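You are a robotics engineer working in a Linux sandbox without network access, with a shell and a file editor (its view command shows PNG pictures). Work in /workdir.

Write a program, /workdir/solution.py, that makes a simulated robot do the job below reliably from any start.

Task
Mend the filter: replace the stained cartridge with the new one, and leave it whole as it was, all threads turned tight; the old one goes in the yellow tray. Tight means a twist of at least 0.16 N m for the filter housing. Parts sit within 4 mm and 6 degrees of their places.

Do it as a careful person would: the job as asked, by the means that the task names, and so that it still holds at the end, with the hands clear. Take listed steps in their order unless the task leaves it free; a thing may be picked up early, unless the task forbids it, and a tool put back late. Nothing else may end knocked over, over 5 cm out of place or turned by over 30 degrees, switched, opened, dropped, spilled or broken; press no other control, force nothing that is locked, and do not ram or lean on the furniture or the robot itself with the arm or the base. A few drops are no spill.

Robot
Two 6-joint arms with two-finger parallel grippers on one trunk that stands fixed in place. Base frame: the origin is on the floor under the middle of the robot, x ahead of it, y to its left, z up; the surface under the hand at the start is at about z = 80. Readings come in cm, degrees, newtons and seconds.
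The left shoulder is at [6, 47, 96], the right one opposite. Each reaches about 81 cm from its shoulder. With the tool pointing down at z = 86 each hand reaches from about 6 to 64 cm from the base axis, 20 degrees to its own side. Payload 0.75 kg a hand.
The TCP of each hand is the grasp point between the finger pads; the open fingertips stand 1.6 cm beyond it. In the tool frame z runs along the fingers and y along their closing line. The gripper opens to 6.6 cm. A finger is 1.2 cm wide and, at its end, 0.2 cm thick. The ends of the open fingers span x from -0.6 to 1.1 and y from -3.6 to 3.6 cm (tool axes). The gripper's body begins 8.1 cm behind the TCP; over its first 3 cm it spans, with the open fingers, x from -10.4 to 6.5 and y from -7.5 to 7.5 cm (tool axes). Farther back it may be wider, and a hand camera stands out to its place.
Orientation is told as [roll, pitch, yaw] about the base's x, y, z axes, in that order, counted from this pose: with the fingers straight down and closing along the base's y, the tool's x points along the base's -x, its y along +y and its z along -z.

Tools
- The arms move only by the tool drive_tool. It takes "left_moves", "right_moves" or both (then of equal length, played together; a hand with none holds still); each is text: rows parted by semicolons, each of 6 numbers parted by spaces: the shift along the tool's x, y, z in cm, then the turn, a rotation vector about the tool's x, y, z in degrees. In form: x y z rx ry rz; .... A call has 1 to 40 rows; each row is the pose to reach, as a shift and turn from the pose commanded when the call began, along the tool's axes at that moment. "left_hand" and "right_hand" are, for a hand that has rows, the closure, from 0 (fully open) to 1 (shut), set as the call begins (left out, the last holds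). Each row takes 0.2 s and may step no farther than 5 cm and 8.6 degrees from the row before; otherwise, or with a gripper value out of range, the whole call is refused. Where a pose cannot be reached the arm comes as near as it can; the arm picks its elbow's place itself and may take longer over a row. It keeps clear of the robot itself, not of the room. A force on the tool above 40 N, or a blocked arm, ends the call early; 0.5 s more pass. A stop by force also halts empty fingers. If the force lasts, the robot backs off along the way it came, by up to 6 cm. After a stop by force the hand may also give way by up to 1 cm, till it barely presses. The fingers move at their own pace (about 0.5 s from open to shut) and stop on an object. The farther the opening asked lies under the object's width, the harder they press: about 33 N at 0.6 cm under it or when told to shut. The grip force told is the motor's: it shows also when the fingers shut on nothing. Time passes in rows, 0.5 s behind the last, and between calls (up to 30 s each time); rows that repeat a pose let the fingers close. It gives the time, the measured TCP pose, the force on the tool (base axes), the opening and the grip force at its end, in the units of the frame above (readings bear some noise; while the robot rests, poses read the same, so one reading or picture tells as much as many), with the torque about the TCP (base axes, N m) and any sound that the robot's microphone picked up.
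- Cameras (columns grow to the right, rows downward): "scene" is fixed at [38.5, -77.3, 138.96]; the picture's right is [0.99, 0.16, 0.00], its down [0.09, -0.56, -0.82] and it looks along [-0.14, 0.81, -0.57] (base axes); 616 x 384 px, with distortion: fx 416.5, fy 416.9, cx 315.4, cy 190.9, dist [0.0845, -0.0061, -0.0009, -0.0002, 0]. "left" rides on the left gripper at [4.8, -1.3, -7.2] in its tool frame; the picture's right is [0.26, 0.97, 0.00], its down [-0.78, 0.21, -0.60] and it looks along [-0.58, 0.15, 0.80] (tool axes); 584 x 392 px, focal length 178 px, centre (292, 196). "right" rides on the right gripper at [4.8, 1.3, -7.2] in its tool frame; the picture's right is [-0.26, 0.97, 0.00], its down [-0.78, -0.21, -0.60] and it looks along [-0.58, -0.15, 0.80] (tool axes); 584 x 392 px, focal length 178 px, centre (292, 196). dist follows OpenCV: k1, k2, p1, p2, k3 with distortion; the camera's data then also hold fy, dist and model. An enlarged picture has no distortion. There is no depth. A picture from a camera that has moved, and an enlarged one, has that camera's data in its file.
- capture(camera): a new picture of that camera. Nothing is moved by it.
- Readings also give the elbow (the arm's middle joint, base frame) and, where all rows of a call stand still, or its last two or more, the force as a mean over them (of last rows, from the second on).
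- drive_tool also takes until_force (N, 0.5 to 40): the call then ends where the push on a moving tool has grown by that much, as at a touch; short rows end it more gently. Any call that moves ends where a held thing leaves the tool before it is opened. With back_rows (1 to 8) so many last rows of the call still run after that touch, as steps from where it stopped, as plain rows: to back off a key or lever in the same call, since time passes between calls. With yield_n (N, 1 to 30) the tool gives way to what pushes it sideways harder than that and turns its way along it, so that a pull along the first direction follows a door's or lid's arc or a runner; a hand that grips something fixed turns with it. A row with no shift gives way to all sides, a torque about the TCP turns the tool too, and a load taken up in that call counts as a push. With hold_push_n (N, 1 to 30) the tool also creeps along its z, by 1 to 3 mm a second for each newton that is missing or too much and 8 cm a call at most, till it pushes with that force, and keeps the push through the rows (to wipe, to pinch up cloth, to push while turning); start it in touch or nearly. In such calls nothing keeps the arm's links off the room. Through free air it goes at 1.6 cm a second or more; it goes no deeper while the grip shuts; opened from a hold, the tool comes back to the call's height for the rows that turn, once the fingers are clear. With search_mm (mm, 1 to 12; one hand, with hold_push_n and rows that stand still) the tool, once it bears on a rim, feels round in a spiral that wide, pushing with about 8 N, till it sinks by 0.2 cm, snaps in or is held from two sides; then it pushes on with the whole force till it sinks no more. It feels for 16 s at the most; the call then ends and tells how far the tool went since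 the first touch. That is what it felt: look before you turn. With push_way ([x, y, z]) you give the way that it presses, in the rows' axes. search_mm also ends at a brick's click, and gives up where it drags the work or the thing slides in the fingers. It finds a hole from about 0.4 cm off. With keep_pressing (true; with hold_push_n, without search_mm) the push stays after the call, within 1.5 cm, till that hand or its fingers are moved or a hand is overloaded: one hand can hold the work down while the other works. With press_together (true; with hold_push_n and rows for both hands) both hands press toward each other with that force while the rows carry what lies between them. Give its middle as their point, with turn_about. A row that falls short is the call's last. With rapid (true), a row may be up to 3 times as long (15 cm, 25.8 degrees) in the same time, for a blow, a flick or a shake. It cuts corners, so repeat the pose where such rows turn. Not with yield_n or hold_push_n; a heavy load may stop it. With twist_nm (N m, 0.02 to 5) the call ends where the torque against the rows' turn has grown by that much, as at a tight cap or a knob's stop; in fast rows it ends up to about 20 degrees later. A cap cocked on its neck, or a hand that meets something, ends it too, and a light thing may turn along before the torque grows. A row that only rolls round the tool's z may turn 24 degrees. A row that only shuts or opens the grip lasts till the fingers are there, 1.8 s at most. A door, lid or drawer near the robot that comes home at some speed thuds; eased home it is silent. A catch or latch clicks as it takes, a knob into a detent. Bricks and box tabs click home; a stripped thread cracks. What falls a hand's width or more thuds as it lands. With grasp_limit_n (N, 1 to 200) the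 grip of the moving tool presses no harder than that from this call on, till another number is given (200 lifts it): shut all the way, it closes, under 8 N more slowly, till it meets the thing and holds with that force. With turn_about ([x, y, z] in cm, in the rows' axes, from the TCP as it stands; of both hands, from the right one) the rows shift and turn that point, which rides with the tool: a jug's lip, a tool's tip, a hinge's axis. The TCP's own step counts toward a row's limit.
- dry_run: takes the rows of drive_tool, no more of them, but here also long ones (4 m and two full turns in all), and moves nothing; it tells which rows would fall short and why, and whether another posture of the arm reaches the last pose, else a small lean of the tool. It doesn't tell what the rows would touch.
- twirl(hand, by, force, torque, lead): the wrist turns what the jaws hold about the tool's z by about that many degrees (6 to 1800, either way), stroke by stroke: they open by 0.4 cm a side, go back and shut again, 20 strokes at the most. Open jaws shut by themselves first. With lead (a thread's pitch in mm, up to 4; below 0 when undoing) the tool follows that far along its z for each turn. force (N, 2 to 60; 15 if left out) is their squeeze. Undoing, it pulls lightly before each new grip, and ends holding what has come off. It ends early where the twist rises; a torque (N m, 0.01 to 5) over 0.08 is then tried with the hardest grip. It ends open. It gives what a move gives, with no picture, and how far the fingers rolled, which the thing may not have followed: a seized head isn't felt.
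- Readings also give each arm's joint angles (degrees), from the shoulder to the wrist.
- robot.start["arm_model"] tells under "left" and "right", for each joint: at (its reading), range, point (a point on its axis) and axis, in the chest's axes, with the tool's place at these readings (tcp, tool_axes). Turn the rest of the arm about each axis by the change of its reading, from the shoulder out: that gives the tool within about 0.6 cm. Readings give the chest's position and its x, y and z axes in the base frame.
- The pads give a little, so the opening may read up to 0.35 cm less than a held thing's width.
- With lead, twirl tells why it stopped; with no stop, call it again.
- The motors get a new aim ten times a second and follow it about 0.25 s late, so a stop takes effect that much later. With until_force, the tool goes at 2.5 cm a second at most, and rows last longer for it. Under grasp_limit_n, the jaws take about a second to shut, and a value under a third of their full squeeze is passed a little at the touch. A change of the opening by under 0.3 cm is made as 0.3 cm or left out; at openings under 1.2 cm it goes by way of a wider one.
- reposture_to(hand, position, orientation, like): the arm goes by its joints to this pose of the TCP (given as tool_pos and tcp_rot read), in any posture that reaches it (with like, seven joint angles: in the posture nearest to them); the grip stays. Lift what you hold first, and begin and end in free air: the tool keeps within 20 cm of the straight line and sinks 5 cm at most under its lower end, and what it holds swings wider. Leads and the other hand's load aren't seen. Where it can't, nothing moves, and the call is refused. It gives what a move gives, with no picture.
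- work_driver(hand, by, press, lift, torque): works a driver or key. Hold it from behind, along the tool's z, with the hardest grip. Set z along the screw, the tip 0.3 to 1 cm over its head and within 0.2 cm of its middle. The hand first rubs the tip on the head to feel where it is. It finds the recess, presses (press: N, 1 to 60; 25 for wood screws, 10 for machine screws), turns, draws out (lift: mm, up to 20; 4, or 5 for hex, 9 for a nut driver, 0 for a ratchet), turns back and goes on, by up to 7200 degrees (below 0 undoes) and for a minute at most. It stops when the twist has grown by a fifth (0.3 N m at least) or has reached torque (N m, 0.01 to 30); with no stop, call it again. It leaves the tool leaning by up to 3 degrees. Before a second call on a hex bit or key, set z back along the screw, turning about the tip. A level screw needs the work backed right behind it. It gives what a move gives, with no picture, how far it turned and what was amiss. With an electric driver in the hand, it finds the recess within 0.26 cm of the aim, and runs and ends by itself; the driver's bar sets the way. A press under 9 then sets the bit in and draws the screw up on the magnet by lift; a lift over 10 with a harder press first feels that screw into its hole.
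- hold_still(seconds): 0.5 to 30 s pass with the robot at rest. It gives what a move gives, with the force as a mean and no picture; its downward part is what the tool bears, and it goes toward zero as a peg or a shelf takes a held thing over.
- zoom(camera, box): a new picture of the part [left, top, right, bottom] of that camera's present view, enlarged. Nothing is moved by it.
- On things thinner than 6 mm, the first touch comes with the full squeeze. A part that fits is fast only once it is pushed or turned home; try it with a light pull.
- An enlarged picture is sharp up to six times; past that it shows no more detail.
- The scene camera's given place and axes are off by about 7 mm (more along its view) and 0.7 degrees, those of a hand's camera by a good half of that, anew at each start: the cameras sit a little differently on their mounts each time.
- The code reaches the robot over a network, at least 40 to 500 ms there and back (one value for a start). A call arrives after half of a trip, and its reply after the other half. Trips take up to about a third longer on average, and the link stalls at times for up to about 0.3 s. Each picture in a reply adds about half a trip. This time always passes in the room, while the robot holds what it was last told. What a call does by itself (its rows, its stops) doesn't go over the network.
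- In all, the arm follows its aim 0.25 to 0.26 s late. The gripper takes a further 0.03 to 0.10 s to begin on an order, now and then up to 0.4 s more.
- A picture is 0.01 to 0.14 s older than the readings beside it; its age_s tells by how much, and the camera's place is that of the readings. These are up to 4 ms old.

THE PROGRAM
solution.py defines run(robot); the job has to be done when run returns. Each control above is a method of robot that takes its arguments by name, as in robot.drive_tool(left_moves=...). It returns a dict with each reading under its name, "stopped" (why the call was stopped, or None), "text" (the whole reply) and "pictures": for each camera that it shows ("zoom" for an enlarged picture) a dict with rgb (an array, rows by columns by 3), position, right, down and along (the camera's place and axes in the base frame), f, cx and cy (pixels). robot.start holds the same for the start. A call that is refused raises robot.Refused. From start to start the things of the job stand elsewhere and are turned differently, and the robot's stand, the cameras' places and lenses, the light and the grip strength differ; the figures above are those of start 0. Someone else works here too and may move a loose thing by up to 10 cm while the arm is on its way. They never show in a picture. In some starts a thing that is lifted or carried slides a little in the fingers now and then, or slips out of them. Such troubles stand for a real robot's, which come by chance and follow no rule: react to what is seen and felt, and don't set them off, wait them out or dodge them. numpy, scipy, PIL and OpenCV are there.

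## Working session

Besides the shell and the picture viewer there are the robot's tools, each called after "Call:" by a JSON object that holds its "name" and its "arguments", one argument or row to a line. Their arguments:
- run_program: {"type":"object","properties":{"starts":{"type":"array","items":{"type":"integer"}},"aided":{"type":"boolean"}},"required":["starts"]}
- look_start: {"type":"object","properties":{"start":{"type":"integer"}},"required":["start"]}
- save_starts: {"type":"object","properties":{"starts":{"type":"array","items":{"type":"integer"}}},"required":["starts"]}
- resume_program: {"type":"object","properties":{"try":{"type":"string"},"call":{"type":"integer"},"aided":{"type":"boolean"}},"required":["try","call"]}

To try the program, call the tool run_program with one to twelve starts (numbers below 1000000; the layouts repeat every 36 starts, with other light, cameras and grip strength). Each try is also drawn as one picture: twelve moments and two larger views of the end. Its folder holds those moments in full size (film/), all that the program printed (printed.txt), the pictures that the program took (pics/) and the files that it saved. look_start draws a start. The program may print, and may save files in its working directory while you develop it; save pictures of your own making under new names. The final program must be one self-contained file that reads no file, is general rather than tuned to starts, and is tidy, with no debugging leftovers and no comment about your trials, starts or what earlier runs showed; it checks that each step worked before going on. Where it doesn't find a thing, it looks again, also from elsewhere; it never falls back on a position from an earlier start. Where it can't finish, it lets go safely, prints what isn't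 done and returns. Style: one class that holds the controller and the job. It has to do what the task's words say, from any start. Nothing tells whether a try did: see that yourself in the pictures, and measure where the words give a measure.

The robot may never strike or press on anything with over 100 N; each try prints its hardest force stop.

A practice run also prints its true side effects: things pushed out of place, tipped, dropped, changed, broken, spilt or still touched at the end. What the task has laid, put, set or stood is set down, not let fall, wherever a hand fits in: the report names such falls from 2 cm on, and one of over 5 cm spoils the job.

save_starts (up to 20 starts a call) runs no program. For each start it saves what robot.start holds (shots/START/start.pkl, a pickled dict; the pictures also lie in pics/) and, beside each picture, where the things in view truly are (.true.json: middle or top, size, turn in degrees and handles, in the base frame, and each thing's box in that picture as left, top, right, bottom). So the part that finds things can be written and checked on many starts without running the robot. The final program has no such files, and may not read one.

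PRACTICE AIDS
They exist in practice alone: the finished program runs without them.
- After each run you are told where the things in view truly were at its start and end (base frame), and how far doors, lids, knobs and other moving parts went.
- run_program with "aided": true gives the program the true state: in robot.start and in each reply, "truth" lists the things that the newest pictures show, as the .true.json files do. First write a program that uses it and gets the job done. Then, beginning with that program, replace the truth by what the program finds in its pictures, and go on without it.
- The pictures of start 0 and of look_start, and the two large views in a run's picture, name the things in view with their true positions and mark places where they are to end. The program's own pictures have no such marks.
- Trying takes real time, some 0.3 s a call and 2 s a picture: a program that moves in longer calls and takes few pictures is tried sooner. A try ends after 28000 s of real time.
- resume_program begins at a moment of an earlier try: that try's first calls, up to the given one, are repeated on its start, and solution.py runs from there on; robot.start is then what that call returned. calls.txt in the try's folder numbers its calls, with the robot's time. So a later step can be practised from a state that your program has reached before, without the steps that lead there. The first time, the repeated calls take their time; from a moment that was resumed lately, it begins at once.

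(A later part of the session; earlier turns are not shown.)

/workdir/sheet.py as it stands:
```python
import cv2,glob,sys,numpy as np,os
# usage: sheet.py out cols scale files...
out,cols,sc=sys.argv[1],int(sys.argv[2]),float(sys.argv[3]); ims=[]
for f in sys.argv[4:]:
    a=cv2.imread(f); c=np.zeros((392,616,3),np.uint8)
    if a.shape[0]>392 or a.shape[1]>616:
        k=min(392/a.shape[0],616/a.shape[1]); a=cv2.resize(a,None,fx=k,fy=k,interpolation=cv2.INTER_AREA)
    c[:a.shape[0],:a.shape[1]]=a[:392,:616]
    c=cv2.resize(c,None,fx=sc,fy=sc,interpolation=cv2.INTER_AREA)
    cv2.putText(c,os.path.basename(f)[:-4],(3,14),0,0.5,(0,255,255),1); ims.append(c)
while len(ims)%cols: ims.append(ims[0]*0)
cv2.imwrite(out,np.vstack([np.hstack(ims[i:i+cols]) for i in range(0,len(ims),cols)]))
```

Call:
{"name": "run_program", "arguments": {
  "starts": [122434,129635,136837,144038,151240,158441,165643,172844,180046,187247]
}}

```text
start 122434: the program ran to its end; ended at 835 s after 460 calls; force stops 0; side effects: none; picture: runs/051_start122434/film.png
truly, at the start (base frame, cm): cartridge middle [34.0, 16.9, 84.6], turned -82.0 degrees; filter housing middle [36.5, 0.0, 90.0], turned -90.0 degrees; stained cartridge middle [36.5, 0.0, 88.8], turned -90.0 degrees; scrap top [35.0, -22.5, 80.4], turned -88.0 degrees; water filter base middle [36.5, -3.8, 87.0], turned -90.0 degrees; yellow tray middle [35.0, -22.5, 81.1], turned -88.0 degrees; dial middle [55.0, 9.0, 84.8], turned to 0.0 degrees (shut 0.0, open 355.0); kitchen timer middle [55.0, 9.0, 81.7], turned -100.0 degrees; ginger root middle [53.5, 17.0, 81.1], turned -10.0 degrees; small sauce bowl middle [54.5, -2.0, 82.5], turned -120.0 degrees; mug middle [54.0, -31.0, 84.7], turned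 -120.0 degrees; pepper mill's head middle [65.0, 5.0, 94.7], turned to 0.0 degrees (shut 0.0, open 360.0); rice cooker heat dial middle [59.3, -13.8, 85.2], turned to 210.0 degrees (shut 210.0, open 0.0); small rice bowl middle [43.2, 39.0, 82.8], turned -100.0 degrees; pepper mill middle [65.0, 5.0, 86.1], turned -90.0 degrees; rice cooker lid middle [72.3, -15.2, 101.5], turned -96.0 degrees
truly, at the end (base frame, cm): cartridge middle [36.6, 0.0, 88.8], turned -122.0 degrees; filter housing middle [36.5, 0.0, 90.0], turned -24.0 degrees; stained cartridge middle [34.5, -21.8, 85.0], turned -107.0 degrees; scrap top [35.0, -22.5, 80.4], turned -88.0 degrees; yellow tray middle [35.0, -22.5, 81.1], turned -88.0 degrees; water filter base middle [36.5, -3.8, 87.0], turned -90.0 degrees; small rice bowl middle [43.2, 39.0, 82.8], turned -100.0 degrees; dial middle [55.0, 9.0, 84.8], turned to 0.0 degrees (shut 0.0, open 355.0); ginger root middle [53.5, 17.0, 81.1], turned -10.0 degrees; mug middle [54.0, -31.0, 84.7], turned -120.0 degrees; kitchen timer middle [55.0, 9.0, 81.7], turned -100.0 degrees; rice cooker heat dial middle [59.3, -13.8, 85.2], turned to 210.0 degrees (shut 210.0, open 0.0); small sauce bowl middle [54.5, -2.0, 82.5], turned -120.0 degrees; induction plate heat dial middle [56.4, 34.0, 83.7], turned to 210.0 degrees (shut 210.0, open 0.0); striped tea towel middle [36.1, -49.7, 80.1], its own corners [[24.8, -36.2, 80.1], [24.4, -62.0, 80.1], [46.6, -62.7, 80.3], [47.1, -37.0, 80.1]], 100% lying open; pepper mill's head middle [65.0, 5.0, 94.7], turned to 0.0 degrees (shut 0.0, open 360.0)
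truly, parts that move: dial turns from 0 (shut) to 355 (open) degrees: 0 at the start, 0 to 0 on the way, 0 at the end; pepper mill's head turns from 0 (shut) to 360 (open) degrees: 0 at the start, 0 to 0 on the way, 0 at the end; rice cooker heat dial turns from 210 (shut) to 0 (open) degrees: 210 at the start, 210 to 210 on the way, 210 at the end; induction plate heat dial turns from 210 (shut) to 0 (open) degrees: 210 at the start, 210 to 210 on the way, 210 at the end; kettle switch turns from 0 (shut) to 14 (open) degrees: 0 at the start, 0 to 0 on the way, 0 at the end
The housing is down on its seat, tightened with about 0.50 N m.
The filter is mended.

start 129635: the program ran to its end; ended at 718 s after 419 calls; force stops 0; side effects: none; picture: runs/051_start129635/film.png
truly, at the start (base frame, cm): cartridge middle [38.8, 26.9, 84.6], turned -110.0 degrees; filter housing middle [36.5, 5.0, 90.0], turned -90.0 degrees; stained cartridge middle [36.5, 5.0, 88.8], turned -90.0 degrees; scrap top [35.0, -17.5, 80.4], turned -88.0 degrees; water filter base middle [36.5, 1.2, 87.0], turned -90.0 degrees; yellow tray middle [35.0, -17.5, 81.1], turned -88.0 degrees; dial middle [55.0, 14.0, 84.8], turned to 0.0 degrees (shut 0.0, open 355.0); kitchen timer middle [55.0, 14.0, 81.7], turned -100.0 degrees; ginger root middle [53.5, 22.0, 81.1], turned -10.0 degrees; small sauce bowl middle [54.5, 3.0, 82.5], turned -120.0 degrees; pepper mill's head middle [65.0, 10.0, 94.7], turned to 0.0 degrees (shut 0.0, open 360.0); small rice bowl middle [43.2, 44.0, 82.8], turned -100.0 degrees; pepper mill middle [65.0, 10.0, 86.1], turned -90.0 degrees; rice cooker heat dial middle [59.3, -8.8, 85.2], turned to 210.0 degrees (shut 210.0,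 open 0.0); mug middle [54.0, -26.0, 84.7], turned -120.0 degrees; induction plate heat dial middle [56.4, 39.0, 83.7], turned to 210.0 degrees (shut 210.0, open 0.0)
truly, at the end (base frame, cm): cartridge middle [36.5, 5.0, 88.8], turned 178.0 degrees; filter housing middle [36.5, 5.0, 90.0], turned -11.0 degrees; stained cartridge middle [35.2, -17.5, 85.0], turned -125.0 degrees; scrap top [35.0, -17.5, 80.4], turned -88.0 degrees; yellow tray middle [35.0, -17.5, 81.1], turned -88.0 degrees; water filter base middle [36.5, 1.2, 87.0], turned -90.0 degrees; small rice bowl middle [43.2, 44.0, 82.8], turned -100.0 degrees; mug middle [54.0, -26.0, 84.7], turned -120.0 degrees; dial middle [55.0, 14.0, 84.8], turned to 0.0 degrees (shut 0.0, open 355.0); ginger root middle [53.5, 22.0, 81.1], turned -10.0 degrees; rice cooker heat dial middle [59.3, -8.8, 85.2], turned to 210.0 degrees (shut 210.0, open 0.0); kitchen timer middle [55.0, 14.0, 81.7], turned -100.0 degrees; small sauce bowl middle [54.5, 3.0, 82.5], turned -120.0 degrees; striped tea towel middle [36.1, -44.7, 80.1], its own corners [[24.8, -31.2, 80.1], [24.4, -57.0, 80.1], [46.6, -57.7, 80.3], [47.1, -32.0, 80.1]], 100% lying open; induction plate heat dial middle [56.4, 39.0, 83.7], turned to 210.0 degrees (shut 210.0, open 0.0); pepper mill's head middle [65.0, 10.0, 94.7], turned to 0.0 degrees (shut 0.0, open 360.0)
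truly, parts that move: dial turns from 0 (shut) to 355 (open) degrees: 0 at the start, 0 to 0 on the way, 0 at the end; pepper mill's head turns from 0 (shut) to 360 (open) degrees: 0 at the start, 0 to 0 on the way, 0 at the end; rice cooker heat dial turns from 210 (shut) to 0 (open) degrees: 210 at the start, 210 to 210 on the way, 210 at the end; induction plate heat dial turns from 210 (shut) to 0 (open) degrees: 210 at the start, 210 to 210 on the way, 210 at the end; kettle lid turns from 0 (shut) to 82 (open) degrees: -0 at the start, -0 to -0 on the way, -0 at the end; kettle switch turns from 0 (shut) to 14 (open) degrees: 0 at the start, 0 to 0 on the way, 0 at the end
The housing is down on its seat, tightened with about 0.55 N m.
The filter is mended.

start 136837: the program ran to its end; ended at 623 s after 401 calls; force stops 0; side effects: none; picture: runs/051_start136837/film.png
truly, at the start (base frame, cm): cartridge middle [34.3, 11.6, 84.6], turned -59.0 degrees; filter housing middle [36.5, -5.0, 90.0], turned -90.0 degrees; stained cartridge middle [36.5, -5.0, 88.8], turned -90.0 degrees; scrap top [35.0, -27.5, 80.4], turned -88.0 degrees; water filter base middle [36.5, -8.8, 87.0], turned -90.0 degrees; yellow tray middle [35.0, -27.5, 81.1], turned -88.0 degrees; dial middle [55.0, 4.0, 84.8], turned to 0.0 degrees (shut 0.0, open 355.0); small sauce bowl middle [54.5, -7.0, 82.5], turned -120.0 degrees; ginger root middle [53.5, 12.0, 81.1], turned -10.0 degrees; rice cooker heat dial middle [59.3, -18.8, 85.2], turned to 210.0 degrees (shut 210.0, open 0.0); kitchen timer middle [55.0, 4.0, 81.7], turned -100.0 degrees; mug middle [54.0, -36.0, 84.7], turned -120.0 degrees; small rice bowl middle [43.2, 34.0, 82.8], turned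 -100.0 degrees; pepper mill's head middle [65.0, 0.0, 94.7], turned to 0.0 degrees (shut 0.0, open 360.0); induction plate heat dial middle [56.4, 29.0, 83.7], turned to 210.0 degrees (shut 210.0, open 0.0); pepper mill middle [65.0, 0.0, 86.1], turned -90.0 degrees
truly, at the end (base frame, cm): cartridge middle [36.2, -5.1, 88.8], turned -69.0 degrees; filter housing middle [36.2, -5.1, 90.0], turned -23.0 degrees; stained cartridge middle [34.8, -27.0, 85.0], turned -128.0 degrees; scrap top [35.0, -27.5, 80.4], turned -88.0 degrees; yellow tray middle [35.0, -27.5, 81.1], turned -88.0 degrees; water filter base middle [36.3, -8.9, 87.0], turned -88.0 degrees; small rice bowl middle [43.2, 34.0, 82.8], turned -100.0 degrees; dial middle [55.0, 4.0, 84.8], turned to 0.0 degrees (shut 0.0, open 355.0); ginger root middle [53.5, 12.0, 81.1], turned -10.0 degrees; kitchen timer middle [55.0, 4.0, 81.7], turned -100.0 degrees; mug middle [54.0, -36.0, 84.7], turned -120.0 degrees; rice cooker heat dial middle [59.3, -18.8, 85.2], turned to 210.0 degrees (shut 210.0, open 0.0); induction plate heat dial middle [56.4, 29.0, 83.7], turned to 210.0 degrees (shut 210.0, open 0.0); small sauce bowl middle [54.5, -7.0, 82.5], turned -120.0 degrees; striped tea towel middle [36.1, -54.7, 80.1], its own corners [[24.8, -41.2, 80.1], [24.4, -67.0, 80.1], [46.6, -67.7, 80.3], [47.1, -42.0, 80.1]], 100% lying open; pepper mill's head middle [65.0, 0.0, 94.7], turned to 0.0 degrees (shut 0.0, open 360.0)
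truly, parts that move: dial turns from 0 (shut) to 355 (open) degrees: 0 at the start, 0 to 0 on the way, 0 at the end; rice cooker heat dial turns from 210 (shut) to 0 (open) degrees: 210 at the start, 210 to 210 on the way, 210 at the end; pepper mill's head turns from 0 (shut) to 360 (open) degrees: 0 at the start, 0 to 0 on the way, 0 at the end; induction plate heat dial turns from 210 (shut) to 0 (open) degrees: 210 at the start, 210 to 210 on the way, 210 at the end; kettle switch turns from 0 (shut) to 14 (open) degrees: 0 at the start, 0 to 0 on the way, 0 at the end
The housing has slid in the fingers.
The housing is down on its seat, tightened with about 0.58 N m.
The filter is mended.

start 144038: the program ran to its end; ended at 724 s after 408 calls; force stops 0; side effects: none; picture: runs/051_start144038/film.png
truly, at the start (base frame, cm): cartridge middle [33.5, 29.4, 84.6], turned -17.0 degrees; filter housing middle [36.5, 10.0, 90.0], turned -90.0 degrees; stained cartridge middle [36.5, 10.0, 88.8], turned -90.0 degrees; scrap top [35.0, -12.5, 80.4], turned -88.0 degrees; yellow tray middle [35.0, -12.5, 81.1], turned -88.0 degrees; water filter base middle [36.5, 6.2, 87.0], turned -90.0 degrees; mug middle [54.0, -21.0, 84.7], turned -120.0 degrees; rice cooker heat dial middle [59.3, -3.8, 85.2], turned to 210.0 degrees (shut 210.0, open 0.0); small sauce bowl middle [54.5, 8.0, 82.5], turned -120.0 degrees; dial middle [55.0, 19.0, 84.8], turned to 0.0 degrees (shut 0.0, open 355.0); kitchen timer middle [55.0, 19.0, 81.7], turned -100.0 degrees; ginger root middle [53.5, 27.0, 81.1], turned -10.0 degrees; pepper mill's head middle [65.0, 15.0, 94.7], turned to 0.0 degrees (shut 0.0, open 360.0); small rice bowl middle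 [43.2, 49.0, 82.8], turned -100.0 degrees; striped tea towel middle [36.1, -39.7, 80.1], its own corners [[24.8, -26.2, 80.1], [24.4, -52.0, 80.1], [46.6, -52.7, 80.3], [47.1, -26.9, 80.1]], 100% lying open; rice cooker lid middle [72.3, -5.1, 101.5], turned -96.0 degrees
truly, at the end (base frame, cm): cartridge middle [36.4, 10.2, 88.8], turned -35.0 degrees; filter housing middle [36.4, 10.2, 90.0], turned -17.0 degrees; stained cartridge middle [35.1, -12.7, 85.0], turned -122.0 degrees; scrap top [35.0, -12.5, 80.4], turned -88.0 degrees; yellow tray middle [35.0, -12.5, 81.1], turned -88.0 degrees; water filter base middle [36.4, 6.4, 87.0], turned -89.0 degrees; mug middle [54.0, -21.0, 84.7], turned -120.0 degrees; small rice bowl middle [43.2, 49.0, 82.8], turned -100.0 degrees; rice cooker heat dial middle [59.3, -3.8, 85.2], turned to 210.0 degrees (shut 210.0, open 0.0); dial middle [55.0, 19.0, 84.8], turned to 0.0 degrees (shut 0.0, open 355.0); ginger root middle [53.5, 27.0, 81.1], turned -10.0 degrees; small sauce bowl middle [54.5, 8.0, 82.5], turned -120.0 degrees; kitchen timer middle [55.0, 19.0, 81.7], turned -100.0 degrees; striped tea towel middle [36.1, -39.7, 80.1], its own corners [[24.8, -26.2, 80.1], [24.4, -52.0, 80.1], [46.6, -52.7, 80.3], [47.1, -26.9, 80.1]], 100% lying open; induction plate heat dial middle [56.4, 44.0, 83.7], turned to 210.0 degrees (shut 210.0, open 0.0); pepper mill's head middle [65.0, 15.0, 94.7], turned to 0.0 degrees (shut 0.0, open 360.0)
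truly, parts that move: rice cooker heat dial turns from 210 (shut) to 0 (open) degrees: 210 at the start, 210 to 210 on the way, 210 at the end; dial turns from 0 (shut) to 355 (open) degrees: 0 at the start, 0 to 0 on the way, 0 at the end; pepper mill's head turns from 0 (shut) to 360 (open) degrees: 0 at the start, 0 to 0 on the way, 0 at the end; induction plate heat dial turns from 210 (shut) to 0 (open) degrees: 210 at the start, 210 to 210 on the way, 210 at the end; kettle switch turns from 0 (shut) to 14 (open) degrees: 0 at the start, 0 to 0 on the way, 0 at the end; kettle lid turns from 0 (shut) to 82 (open) degrees: -0 at the start, -0 to -0 on the way, -0 at the end
The housing has slid in the fingers.
The housing is down on its seat, tightened with about 0.76 N m.
The filter is mended.

start 151240: the program ran to its end; ended at 1170 s after 633 calls; force stops 0; side effects: none; picture: runs/051_start151240/film.png
truly, at the start (base frame, cm): cartridge middle [41.1, 7.6, 84.6], turned -52.0 degrees; filter housing middle [36.5, -5.0, 90.0], turned -90.0 degrees; stained cartridge middle [36.5, -5.0, 88.8], turned -90.0 degrees; scrap top [35.0, -27.5, 80.4], turned -88.0 degrees; mug middle [54.0, -36.0, 84.7], turned -120.0 degrees; water filter base middle [36.5, -8.8, 87.0], turned -90.0 degrees; yellow tray middle [35.0, -27.5, 81.1], turned -88.0 degrees; rice cooker heat dial middle [59.3, -18.8, 85.2], turned to 210.0 degrees (shut 210.0, open 0.0); kettle lid middle [70.4, -51.6, 101.5], turned to -0.0 degrees (shut 0.0, open 82.0); rice cooker lid middle [72.3, -20.1, 101.5], turned -96.0 degrees; striped tea towel middle [36.1, -54.7, 80.1], its own corners [[24.8, -41.2, 80.1], [24.4, -67.0, 80.1], [46.6, -67.7, 80.3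], [47.1, -41.9, 80.1]], 100% lying open; dial middle [55.0, 4.0, 84.8], turned to 0.0 degrees (shut 0.0, open 355.0); kitchen timer middle [55.0, 4.0, 81.7], turned -100.0 degrees; ginger root middle [53.5, 12.0, 81.1], turned -10.0 degrees; small sauce bowl middle [54.5, -7.0, 82.5], turned -120.0 degrees; rice cooker middle [72.3, -20.1, 89.5], turned -96.0 degrees
truly, at the end (base frame, cm): cartridge middle [36.4, -5.0, 88.8], turned 20.0 degrees; filter housing middle [36.5, -5.0, 90.0], turned 20.0 degrees; stained cartridge middle [35.1, -27.5, 85.0], turned -130.0 degrees; scrap top [35.0, -27.5, 80.4], turned -88.0 degrees; yellow tray middle [35.0, -27.5, 81.1], turned -88.0 degrees; water filter base middle [36.5, -8.8, 87.0], turned -90.0 degrees; small rice bowl middle [43.2, 34.0, 82.8], turned -100.0 degrees; ginger root middle [53.5, 12.0, 81.1], turned -10.0 degrees; dial middle [56.2, 4.1, 84.8], turned to 1.0 degrees (shut 0.0, open 355.0); kitchen timer middle [56.2, 4.1, 81.7], turned -106.0 degrees; mug middle [54.0, -36.0, 84.7], turned -120.0 degrees; induction plate heat dial middle [56.4, 29.0, 83.7], turned to 210.0 degrees (shut 210.0, open 0.0); small sauce bowl middle [54.5, -7.0, 82.5], turned -120.0 degrees; rice cooker heat dial middle [59.3, -18.8, 85.2], turned to 210.0 degrees (shut 210.0, open 0.0); pepper mill's head middle [65.0, 0.0, 94.7], turned to 0.0 degrees (shut 0.0, open 360.0); striped tea towel middle [36.1, -54.7, 80.1], its own corners [[24.8, -41.2, 80.1], [24.4, -67.0, 80.1], [46.6, -67.7, 80.3], [47.1, -41.9, 80.1]], 100% lying open
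truly, parts that move: rice cooker heat dial turns from 210 (shut) to 0 (open) degrees: 210 at the start, 210 to 210 on the way, 210 at the end; kettle lid turns from 0 (shut) to 82 (open) degrees: -0 at the start, -0 to -0 on the way, -0 at the end; dial turns from 0 (shut) to 355 (open) degrees: 0 at the start, 0 to 3.1 on the way, 1 at the end; induction plate heat dial turns from 210 (shut) to 0 (open) degrees: 210 at the start, 210 to 210 on the way, 210 at the end; pepper mill's head turns from 0 (shut) to 360 (open) degrees: 0 at the start, 0 to 0 on the way, 0 at the end; kettle switch turns from 0 (shut) to 14 (open) degrees: 0 at the start, 0 to 0 on the way, 0 at the end; right pan cupboard door turns from 0 (shut) to 108 (open) degrees: 0 at the start, 0 to 0 on the way, 0 at the end
Trying again: stopped in row 9 (left hand): the held thing left the tool; the commanded pose is now the measured one.
The new cartridge lies on its side; picking it up.
The new cartridge lies on its side; picking it up.
The new cartridge lies on its side; picking it up.
The new cartridge lies on its side; picking it up.
The new cartridge lies on its side; picking it up.
Trying again: stopped in row 6 (left hand): the held thing left the tool; the commanded pose is now the measured one.
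The new cartridge lies on its side; picking it up.
The new cartridge lies on its side; picking it up.
The new cartridge lies on its side; picking it up.
The housing is down on its seat, tightened with about 0.59 N m.
The filter is mended.

start 158441: the program ran to its end; ended at 679 s after 416 calls; force stops 0; side effects: none; picture: runs/051_start158441/film.png
truly, at the start (base frame, cm): cartridge middle [32.4, 20.0, 84.6], turned 124.0 degrees; filter housing middle [36.5, 0.0, 90.0], turned -90.0 degrees; stained cartridge middle [36.5, 0.0, 88.8], turned -90.0 degrees; scrap top [35.0, -22.5, 80.4], turned -88.0 degrees; water filter base middle [36.5, -3.8, 87.0], turned -90.0 degrees; yellow tray middle [35.0, -22.5, 81.1], turned -88.0 degrees; dial middle [55.0, 9.0, 84.8], turned to 0.0 degrees (shut 0.0, open 355.0); mug middle [54.0, -31.0, 84.7], turned -120.0 degrees; kitchen timer middle [55.0, 9.0, 81.7], turned -100.0 degrees; ginger root middle [53.5, 17.0, 81.1], turned -10.0 degrees; rice cooker heat dial middle [59.3, -13.8, 85.2], turned to 210.0 degrees (shut 210.0, open 0.0); small sauce bowl middle [54.5, -2.0, 82.5], turned -120.0 degrees; pepper mill's head middle [65.0, 5.0, 94.7], turned to 0.0 degrees (shut 0.0, open 360.0); small rice bowl middle [43.2, 39.0, 82.8], turned -100.0 degrees; rice cooker lid middle [72.3, -15.2, 101.5], turned -96.0 degrees; induction plate heat dial middle [56.4, 34.0, 83.7], turned to 210.0 degrees (shut 210.0, open 0.0)
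truly, at the end (base frame, cm): cartridge middle [36.2, 0.0, 88.8], turned 128.0 degrees; filter housing middle [36.2, 0.1, 90.0], turned -6.0 degrees; stained cartridge middle [34.6, -21.8, 85.0], turned -105.0 degrees; scrap top [35.0, -22.5, 80.4], turned -88.0 degrees; yellow tray middle [35.0, -22.5, 81.1], turned -88.0 degrees; water filter base middle [36.3, -3.7, 87.0], turned -88.0 degrees; small rice bowl middle [43.2, 39.0, 82.8], turned -100.0 degrees; dial middle [55.0, 9.0, 84.8], turned to 0.0 degrees (shut 0.0, open 355.0); ginger root middle [53.5, 17.0, 81.1], turned -10.0 degrees; mug middle [54.0, -31.0, 84.7], turned -120.0 degrees; kitchen timer middle [55.0, 9.0, 81.7], turned -100.0 degrees; rice cooker heat dial middle [59.3, -13.8, 85.2], turned to 210.0 degrees (shut 210.0, open 0.0); small sauce bowl middle [54.5, -2.0, 82.5], turned -120.0 degrees; induction plate heat dial middle [56.4, 34.0, 83.7], turned to 210.0 degrees (shut 210.0, open 0.0); striped tea towel middle [36.1, -49.7, 80.1], its own corners [[24.8, -36.2, 80.1], [24.4, -62.0, 80.1], [46.6, -62.7, 80.3], [47.1, -37.0, 80.1]], 100% lying open; pepper mill's head middle [65.0, 5.0, 94.7], turned to 0.0 degrees (shut 0.0, open 360.0)
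truly, parts that move: dial turns from 0 (shut) to 355 (open) degrees: 0 at the start, 0 to 0 on the way, 0 at the end; rice cooker heat dial turns from 210 (shut) to 0 (open) degrees: 210 at the start, 210 to 210 on the way, 210 at the end; pepper mill's head turns from 0 (shut) to 360 (open) degrees: 0 at the start, 0 to 0 on the way, 0 at the end; induction plate heat dial turns from 210 (shut) to 0 (open) degrees: 210 at the start, 210 to 210 on the way, 210 at the end; kettle switch turns from 0 (shut) to 14 (open) degrees: 0 at the start, 0 to 0 on the way, 0 at the end
The housing is down on its seat, tightened with about 0.47 N m.
The filter is mended.

start 165643: the program ran to its end; ended at 765 s after 494 calls; force stops 0; side effects: none; picture: runs/051_start165643/film.png
truly, at the start (base frame, cm): cartridge middle [41.1, 20.2, 84.6], turned 24.0 degrees; filter housing middle [36.5, 0.0, 90.0], turned -90.0 degrees; stained cartridge middle [36.5, 0.0, 88.8], turned -90.0 degrees; scrap top [35.0, -22.5, 80.4], turned -88.0 degrees; water filter base middle [36.5, -3.8, 87.0], turned -90.0 degrees; yellow tray middle [35.0, -22.5, 81.1], turned -88.0 degrees; dial middle [55.0, 9.0, 84.8], turned to 0.0 degrees (shut 0.0, open 355.0); small sauce bowl middle [54.5, -2.0, 82.5], turned -120.0 degrees; ginger root middle [53.5, 17.0, 81.1], turned -10.0 degrees; kitchen timer middle [55.0, 9.0, 81.7], turned -100.0 degrees; rice cooker heat dial middle [59.3, -13.8, 85.2], turned to 210.0 degrees (shut 210.0, open 0.0); mug middle [54.0, -31.0, 84.7], turned -120.0 degrees; pepper mill's head middle [65.0, 5.0, 94.7], turned to 0.0 degrees (shut 0.0, open 360.0); small rice bowl middle [43.2, 39.0, 82.8], turned -100.0 degrees
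truly, at the end (base frame, cm): cartridge middle [36.5, 0.1, 88.8], turned -68.0 degrees; filter housing middle [36.5, 0.0, 90.0], turned 19.0 degrees; stained cartridge middle [35.2, -22.4, 85.0], turned -131.0 degrees; scrap top [35.0, -22.5, 80.4], turned -88.0 degrees; yellow tray middle [35.0, -22.5, 81.1], turned -88.0 degrees; water filter base middle [36.5, -3.8, 87.0], turned -90.0 degrees; small rice bowl middle [43.2, 39.0, 82.8], turned -100.0 degrees; dial middle [55.0, 9.0, 84.8], turned to 0.0 degrees (shut 0.0, open 355.0); ginger root middle [53.5, 17.0, 81.1], turned -10.0 degrees; kitchen timer middle [55.0, 9.0, 81.7], turned -100.0 degrees; mug middle [54.0, -31.0, 84.7], turned -120.0 degrees; rice cooker heat dial middle [59.3, -13.8, 85.2], turned to 210.0 degrees (shut 210.0, open 0.0); small sauce bowl middle [54.5, -2.0, 82.5], turned -120.0 degrees; induction plate heat dial middle [56.4, 34.0, 83.7], turned to 210.0 degrees (shut 210.0, open 0.0); striped tea towel middle [36.1, -49.7, 80.1], its own corners [[24.8, -36.2, 80.1], [24.4, -62.0, 80.1], [46.6, -62.7, 80.3], [47.1, -36.9, 80.1]], 100% lying open; pepper mill's head middle [65.0, 5.0, 94.7], turned to 0.0 degrees (shut 0.0, open 360.0)
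truly, parts that move: dial turns from 0 (shut) to 355 (open) degrees: 0 at the start, 0 to 0 on the way, 0 at the end; rice cooker heat dial turns from 210 (shut) to 0 (open) degrees: 210 at the start, 210 to 210 on the way, 210 at the end; pepper mill's head turns from 0 (shut) to 360 (open) degrees: 0 at the start, 0 to 0 on the way, 0 at the end; induction plate heat dial turns from 210 (shut) to 0 (open) degrees: 210 at the start, 210 to 210 on the way, 210 at the end; kettle switch turns from 0 (shut) to 14 (open) degrees: 0 at the start, 0 to 0 on the way, 0 at the end
The new cartridge has slid in the fingers.
The housing is down on its seat, tightened with about 0.55 N m.
The filter is mended.

start 172844: the program ran to its end; ended at 732 s after 425 calls; force stops 0; side effects: none; picture: runs/051_start172844/film.png
truly, at the start (base frame, cm): cartridge middle [37.0, 15.5, 84.6], turned 83.0 degrees; filter housing middle [41.5, 5.0, 90.0], turned -90.0 degrees; stained cartridge middle [41.5, 5.0, 88.8], turned -90.0 degrees; scrap top [40.0, -17.5, 80.4], turned -88.0 degrees; yellow tray middle [40.0, -17.5, 81.1], turned -88.0 degrees; water filter base middle [41.5, 1.2, 87.0], turned -90.0 degrees; dial middle [60.0, 14.0, 84.8], turned to 0.0 degrees (shut 0.0, open 355.0); mug middle [59.0, -26.0, 84.7], turned -120.0 degrees; small sauce bowl middle [59.5, 3.0, 82.5], turned -120.0 degrees; kitchen timer middle [60.0, 14.0, 81.7], turned -100.0 degrees; rice cooker heat dial middle [64.3, -8.8, 85.2], turned to 210.0 degrees (shut 210.0, open 0.0); ginger root middle [58.5, 22.0, 81.1], turned -10.0 degrees
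truly, at the end (base frame, cm): cartridge middle [41.6, 5.0, 88.8], turned 64.0 degrees; filter housing middle [41.5, 5.0, 90.0], turned -10.0 degrees; stained cartridge middle [40.1, -17.4, 85.0], turned -124.0 degrees; scrap top [40.0, -17.5, 80.4], turned -88.0 degrees; yellow tray middle [40.0, -17.5, 81.1], turned -88.0 degrees; water filter base middle [41.5, 1.2, 87.0], turned -90.0 degrees; small rice bowl middle [48.2, 44.0, 82.8], turned -100.0 degrees; mug middle [59.0, -26.0, 84.7], turned -120.0 degrees; dial middle [60.0, 14.0, 84.8], turned to 0.0 degrees (shut 0.0, open 355.0); ginger root middle [58.5, 22.0, 81.1], turned -10.0 degrees; rice cooker heat dial middle [64.3, -8.8, 85.2], turned to 210.0 degrees (shut 210.0, open 0.0); kitchen timer middle [60.0, 14.0, 81.7], turned -100.0 degrees; small sauce bowl middle [59.5, 3.0, 82.5], turned -120.0 degrees; striped tea towel middle [41.1, -44.7, 80.1], its own corners [[29.8, -31.2, 80.1], [29.4, -57.0, 80.1], [51.6, -57.7, 80.3], [52.1, -31.9, 80.1]], 100% lying open; induction plate heat dial middle [61.4, 39.0, 83.7], turned to 210.0 degrees (shut 210.0, open 0.0); pepper mill's head middle [70.0, 10.0, 94.7], turned to 0.0 degrees (shut 0.0, open 360.0)
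truly, parts that move: dial turns from 0 (shut) to 355 (open) degrees: 0 at the start, 0 to 0 on the way, 0 at the end; rice cooker heat dial turns from 210 (shut) to 0 (open) degrees: 210 at the start, 210 to 210 on the way, 210 at the end; induction plate heat dial turns from 210 (shut) to 0 (open) degrees: 210 at the start, 210 to 210 on the way, 210 at the end; pepper mill's head turns from 0 (shut) to 360 (open) degrees: 0 at the start, 0 to 0 on the way, 0 at the end; kettle switch turns from 0 (shut) to 14 (open) degrees: 0 at the start, 0 to 0 on the way, 0 at the end; kettle lid turns from 0 (shut) to 82 (open) degrees: -0 at the start, -0 to -0 on the way, -0 at the end
The housing is down on its seat, tightened with about 0.51 N m.
The filter is mended.

start 180046: the program ran to its end; ended at 913 s after 604 calls; force stops 0; side effects: none; picture: runs/051_start180046/film.png
truly, at the start (base frame, cm): cartridge middle [48.5, 11.4, 84.6], turned 83.0 degrees; filter housing middle [46.5, -5.0, 90.0], turned -90.0 degrees; stained cartridge middle [46.5, -5.0, 88.8], turned -90.0 degrees; scrap top [45.0, -27.5, 80.4], turned -88.0 degrees; water filter base middle [46.5, -8.8, 87.0], turned -90.0 degrees; yellow tray middle [45.0, -27.5, 81.1], turned -88.0 degrees; dial middle [65.0, 4.0, 84.8], turned to 0.0 degrees (shut 0.0, open 355.0); ginger root middle [63.5, 12.0, 81.1], turned -10.0 degrees; kitchen timer middle [65.0, 4.0, 81.7], turned -100.0 degrees; small sauce bowl middle [64.5, -7.0, 82.5], turned -120.0 degrees; small rice bowl middle [53.2, 34.0, 82.8], turned -100.0 degrees
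truly, at the end (base frame, cm): cartridge middle [46.5, -4.9, 88.8], turned 19.0 degrees; filter housing middle [46.4, -4.9, 90.0], turned -144.0 degrees; stained cartridge middle [45.2, -27.3, 85.0], turned -126.0 degrees; scrap top [45.0, -27.5, 80.4], turned -88.0 degrees; yellow tray middle [45.0, -27.5, 81.1], turned -88.0 degrees; water filter base middle [46.3, -8.7, 87.0], turned -92.0 degrees; small rice bowl middle [53.2, 34.0, 82.8], turned -100.0 degrees; dial middle [65.0, 4.0, 84.8], turned to 0.0 degrees (shut 0.0, open 355.0); ginger root middle [63.5, 12.0, 81.1], turned -10.0 degrees; kitchen timer middle [65.0, 4.0, 81.7], turned -100.0 degrees; small sauce bowl middle [64.5, -7.0, 82.5], turned -120.0 degrees; mug middle [64.0, -36.0, 84.7], turned -120.0 degrees; rice cooker heat dial middle [69.3, -18.8, 85.2], turned to 210.0 degrees (shut 210.0, open 0.0); induction plate heat dial middle [66.4, 29.0, 83.7], turned to 210.0 degrees (shut 210.0, open 0.0); pepper mill's head middle [75.0, 0.0, 94.7], turned to 0.0 degrees (shut 0.0, open 360.0); striped tea towel middle [46.1, -54.7, 80.1], its own corners [[34.8, -41.2, 80.1], [34.4, -67.0, 80.1], [56.6, -67.7, 80.3], [57.1, -41.9, 80.1]], 100% lying open
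truly, parts that move: dial turns from 0 (shut) to 355 (open) degrees: 0 at the start, 0 to 0 on the way, 0 at the end; induction plate heat dial turns from 210 (shut) to 0 (open) degrees: 210 at the start, 210 to 210 on the way, 210 at the end; rice cooker heat dial turns from 210 (shut) to 0 (open) degrees: 210 at the start, 210 to 210 on the way, 210 at the end; pepper mill's head turns from 0 (shut) to 360 (open) degrees: 0 at the start, 0 to 0 on the way, 0 at the end; kettle switch turns from 0 (shut) to 14 (open) degrees: 0 at the start, 0 to 0 on the way, 0 at the end
The housing is down on its seat, tightened with about 0.47 N m.
The filter is mended.

start 187247: the program ran to its end; ended at 778 s after 404 calls; force stops 0; side effects: none; picture: runs/051_start187247/film.png
truly, at the start (base frame, cm): cartridge middle [43.6, 9.5, 84.6], turned 94.0 degrees; filter housing middle [36.5, -5.0, 90.0], turned -90.0 degrees; stained cartridge middle [36.5, -5.0, 88.8], turned -90.0 degrees; scrap top [35.0, -27.5, 80.4], turned -88.0 degrees; mug middle [54.0, -36.0, 84.7], turned -120.0 degrees; yellow tray middle [35.0, -27.5, 81.1], turned -88.0 degrees; rice cooker heat dial middle [59.3, -18.8, 85.2], turned to 210.0 degrees (shut 210.0, open 0.0); rice cooker lid middle [72.3, -20.1, 101.5], turned -96.0 degrees; striped tea towel middle [36.1, -54.7, 80.1], its own corners [[24.8, -41.2, 80.1], [24.4, -67.0, 80.1], [46.6, -67.7, 80.3], [47.1, -41.9, 80.1]], 100% lying open; kettle lid middle [70.4, -51.6, 101.5], turned to -0.0 degrees (shut 0.0, open 82.0); water filter base middle [36.5, -8.8, 87.0], turned -90.0 degrees; kettle switch middle [59.7, -54.1, 83.8], turned to 0.0 degrees (shut 0.0, open 14.0); small rice bowl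 middle [43.2, 34.0, 82.8], turned -100.0 degrees; small sauce bowl middle [54.5, -7.0, 82.5], turned -120.0 degrees; rice cooker middle [72.3, -20.1, 89.5], turned -96.0 degrees; kettle middle [69.7, -54.3, 91.4], turned -105.0 degrees
truly, at the end (base frame, cm): cartridge middle [36.5, -4.9, 88.8], turned 79.0 degrees; filter housing middle [36.4, -5.0, 90.0], turned -25.0 degrees; stained cartridge middle [34.7, -26.7, 85.0], turned -130.0 degrees; scrap top [35.0, -27.5, 80.4], turned -88.0 degrees; yellow tray middle [35.0, -27.5, 81.1], turned -88.0 degrees; water filter base middle [36.4, -8.8, 87.0], turned -90.0 degrees; small rice bowl middle [43.2, 34.0, 82.8], turned -100.0 degrees; dial middle [55.0, 4.0, 84.8], turned to 0.0 degrees (shut 0.0, open 355.0); ginger root middle [53.5, 12.0, 81.1], turned -10.0 degrees; kitchen timer middle [55.0, 4.0, 81.7], turned -100.0 degrees; mug middle [54.0, -36.0, 84.7], turned -120.0 degrees; rice cooker heat dial middle [59.3, -18.8, 85.2], turned to 210.0 degrees (shut 210.0, open 0.0); small sauce bowl middle [54.5, -7.0, 82.5], turned -120.0 degrees; induction plate heat dial middle [56.4, 29.0, 83.7], turned to 210.0 degrees (shut 210.0, open 0.0); striped tea towel middle [36.1, -54.7, 80.1], its own corners [[24.8, -41.2, 80.1], [24.4, -67.0, 80.1], [46.6, -67.7, 80.3], [47.1, -41.9, 80.1]], 100% lying open; pepper mill's head middle [65.0, 0.0, 94.7], turned to 0.0 degrees (shut 0.0, open 360.0)
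truly, parts that move: rice cooker heat dial turns from 210 (shut) to 0 (open) degrees: 210 at the start, 210 to 210 on the way, 210 at the end; kettle lid turns from 0 (shut) to 82 (open) degrees: -0 at the start, -0 to -0 on the way, -0 at the end; kettle switch turns from 0 (shut) to 14 (open) degrees: 0 at the start, 0 to 0 on the way, 0 at the end; induction plate heat dial turns from 210 (shut) to 0 (open) degrees: 210 at the start, 210 to 210 on the way, 210 at the end; dial turns from 0 (shut) to 355 (open) degrees: 0 at the start, 0 to 0 on the way, 0 at the end; pepper mill's head turns from 0 (shut) to 360 (open) degrees: 0 at the start, 0 to 0 on the way, 0 at the end
The housing is down on its seat, tightened with about 0.52 N m.
The filter is mended.
```

```bash
cd /workdir; ls runs/051_start151240/film; python3 - <<'E'
import cv2,glob,numpy as np
ims=[]
for d in sorted(glob.glob('/workdir/runs/051_start*')):
    a=cv2.imread(d+'/film.png')
    b=a[400:600,960:1280].copy(); cv2.putText(b,d.split('start')[1],(220,15),0,0.5,(0,255,255),1); ims.append(b)
ims+= [ims[0]*0]*2
cv2.imwrite('/tmp/a.png',np.vstack([np.hstack(ims[i:i+4]) for i in (0,4,8)]))
E
grep -nE "left the tool|thud|sound" runs/051_start151240/calls.txt | cut -c1-200 | head; head -3 runs/051_start151240/calls.txt | cut -c1-200
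```

```text
00_0s.png
01_47s.png
02_97s.png
03_145s.png
04_216s.png
05_296s.png
06_371s.png
07_517s.png
08_721s.png
09_888s.png
10_1043s.png
11_1170s.png
1 0.9 s reposture_to
2 1.9 s reposture_to
3 5.9 s drive_tool
```

View /tmp/a.png

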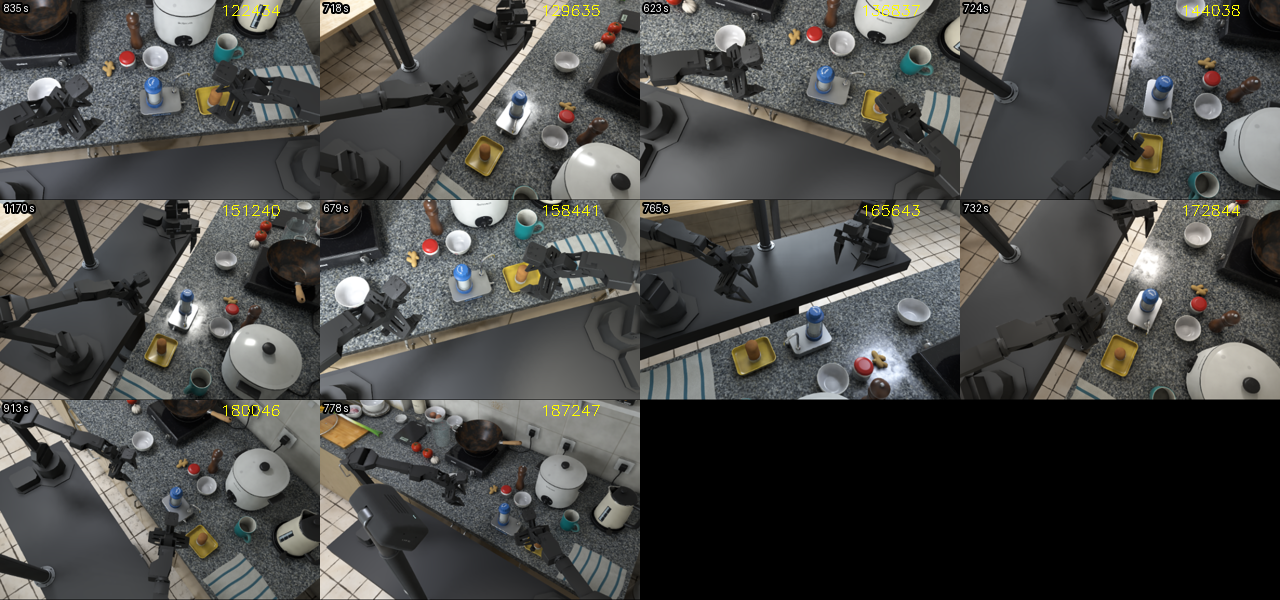

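View /workdir/runs/051_start151240/film.png

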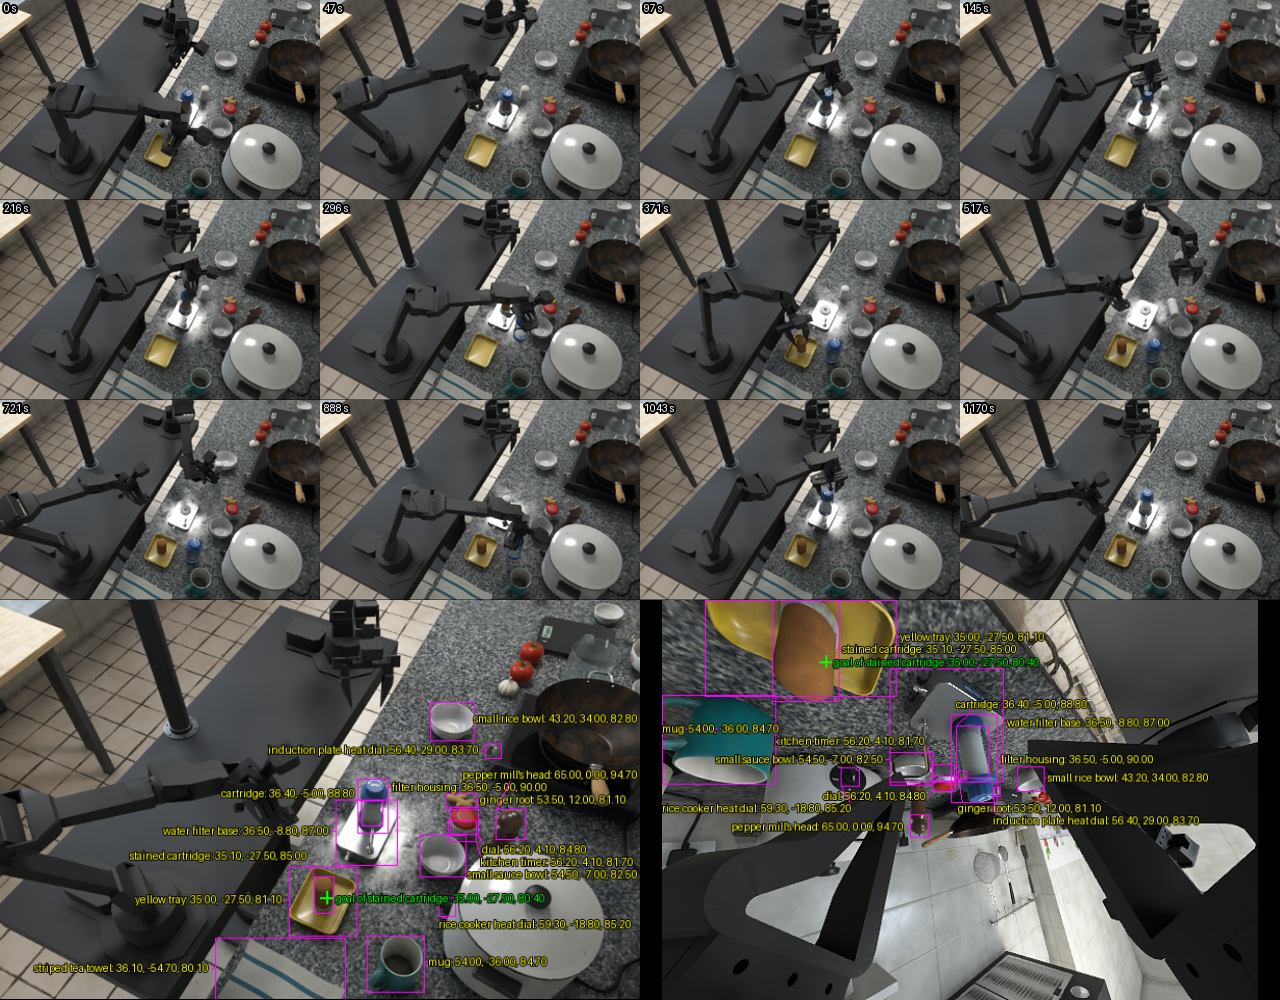

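```bash
cd /workdir && D=runs/051_start151240; awk '$2>400 && $2<830' $D/calls.txt | awk '{t=$4; sub("_tool","",t); printf "%s:%d%s ", $1,$2,substr(t,1,1)}' | fold -w 2000; echo; ls $D/pics | grep -v json | awk -F_ '$1>=290 && $1<=620' | grep -v zoom | tr '\n' ' '
```

```text
206:402d 207:404d 208:404z 209:405c 210:405c 211:406z 212:408d 213:410d 214:411d 215:413d 216:416d 217:418d 218:419d 219:421d 220:423d 221:423z 222:424c 223:425z 224:427d 225:430d 226:431d 227:434d 228:435d 229:436z 230:436c 231:437z 232:437z 233:438z 234:438c 235:439c 236:446d 237:449d 238:450d 239:453d 240:454d 241:456d 242:456z 243:456c 244:457c 245:458z 246:461d 247:466d 248:467d 249:470d 250:471z 251:471c 252:472z 253:472z 254:476d 255:479d 256:479z 257:480c 258:480z 259:483d 260:485d 261:489d 262:493d 263:493z 264:493c 265:494z 266:495z 267:498d 268:501d 269:502d 270:503z 271:503c 272:504z 273:507d 274:508d 275:513d 276:516d 277:516z 278:517c 279:518z 280:518z 281:522d 282:524d 283:527d 284:528d 285:528z 286:529c 287:530c 288:531z 289:534d 290:536d 291:537d 292:540d 293:545d 294:547d 295:550d 296:552d 297:553d 298:555d 299:556d 300:558d 301:560d 302:561d 303:563d 304:564d 305:566d 306:569d 307:569z 308:570c 309:571z 310:576d 311:579d 312:584d 313:590d 314:592d 315:595d 316:595z 317:595c 318:596c 319:597z 320:601d 321:602d 322:604d 323:605d 324:607d 325:609d 326:610z 327:610c 328:611z 329:612z 330:612c 331:613c 332:622d 333:624d 334:626d 335:627z 336:627c 337:628z 338:629c 339:630z 340:630z 341:631c 342:631c 343:639d 344:644d 345:647d 346:650d 347:650z 348:651c 349:651c 350:653z 351:655d 352:660d 353:664d 354:664z 355:664c 356:665z 357:666z 358:670d 359:673d 360:673z 361:673c 362:674z 363:677d 364:682d 365:685d 366:686z 367:686c 368:687z 369:687z 370:691d 371:694d 372:695z 373:695c 374:696z 375:699d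 376:701d 377:702d 378:705d 379:710d 380:715d 381:720d 382:722d 383:722z 384:723c 385:724z 386:726d 387:727d 388:729d 389:730d 390:732d 391:734d 392:735d 393:736d 394:740d 395:741z 396:741c 397:742z 398:744d 399:747d 400:751d 401:754d 402:754z 403:754c 404:755c 405:756z 406:758d 407:762d 408:764d 409:765d 410:767d 411:769d 412:769z 413:770c 414:771z 415:773d 416:779d 417:783d 418:783z 419:783c 420:784z 421:787d 422:791d 423:791z 424:792c 425:793z 426:795d 427:799d 42
8:801d 429:801z 430:801c 431:802z 432:804d 433:806d 434:807d 435:809d 436:810d 437:810z 438:811c 439:812z 440:814d 441:815d 442:817d 443:818d 444:820d 445:822d 446:823d 447:825d 448:827d 449:828d 
295_left.png 303_left.png 310_left.png 318_left.png 326_left.png 327_right.png 349_left.png 359_left.png 360_right.png 370_left.png 373_left.png 374_right.png 379_left.png 381_right.png 384_left.png 385_right.png 392_left.png 393_right.png 399_left.png 405_left.png 412_left.png 418_left.png 430_left.png 442_left.png 449_left.png 450_right.png 460_left.png 466_left.png 471_left.png 478_left.png 486_left.png 504_left.png 515_left.png 517_right.png 534_right.png 541_right.png 547_left.png 548_right.png 564_right.png 583_right.png 587_right.png 593_right.png 609_right.png 
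```

```bash
cd /workdir && P=runs/051_start151240/pics; ls $P | grep -v json | awk -F_ '$1>=215 && $1<=294' | grep -v zoom | tr '\n' ' '; python3 sheet.py /tmp/a.png 4 0.52 $(ls $P/*_left.png | awk -F/ '{split($NF,a,"_"); if (a[1]>=225 && a[1]<=471) print}' | head -24)
```

```text
219_right.png 225_right.png 236_right.png 244_left.png 245_right.png 258_left.png 267_left.png 271_left.png 272_right.png 280_left.png 281_right.png 289_left.png 
```

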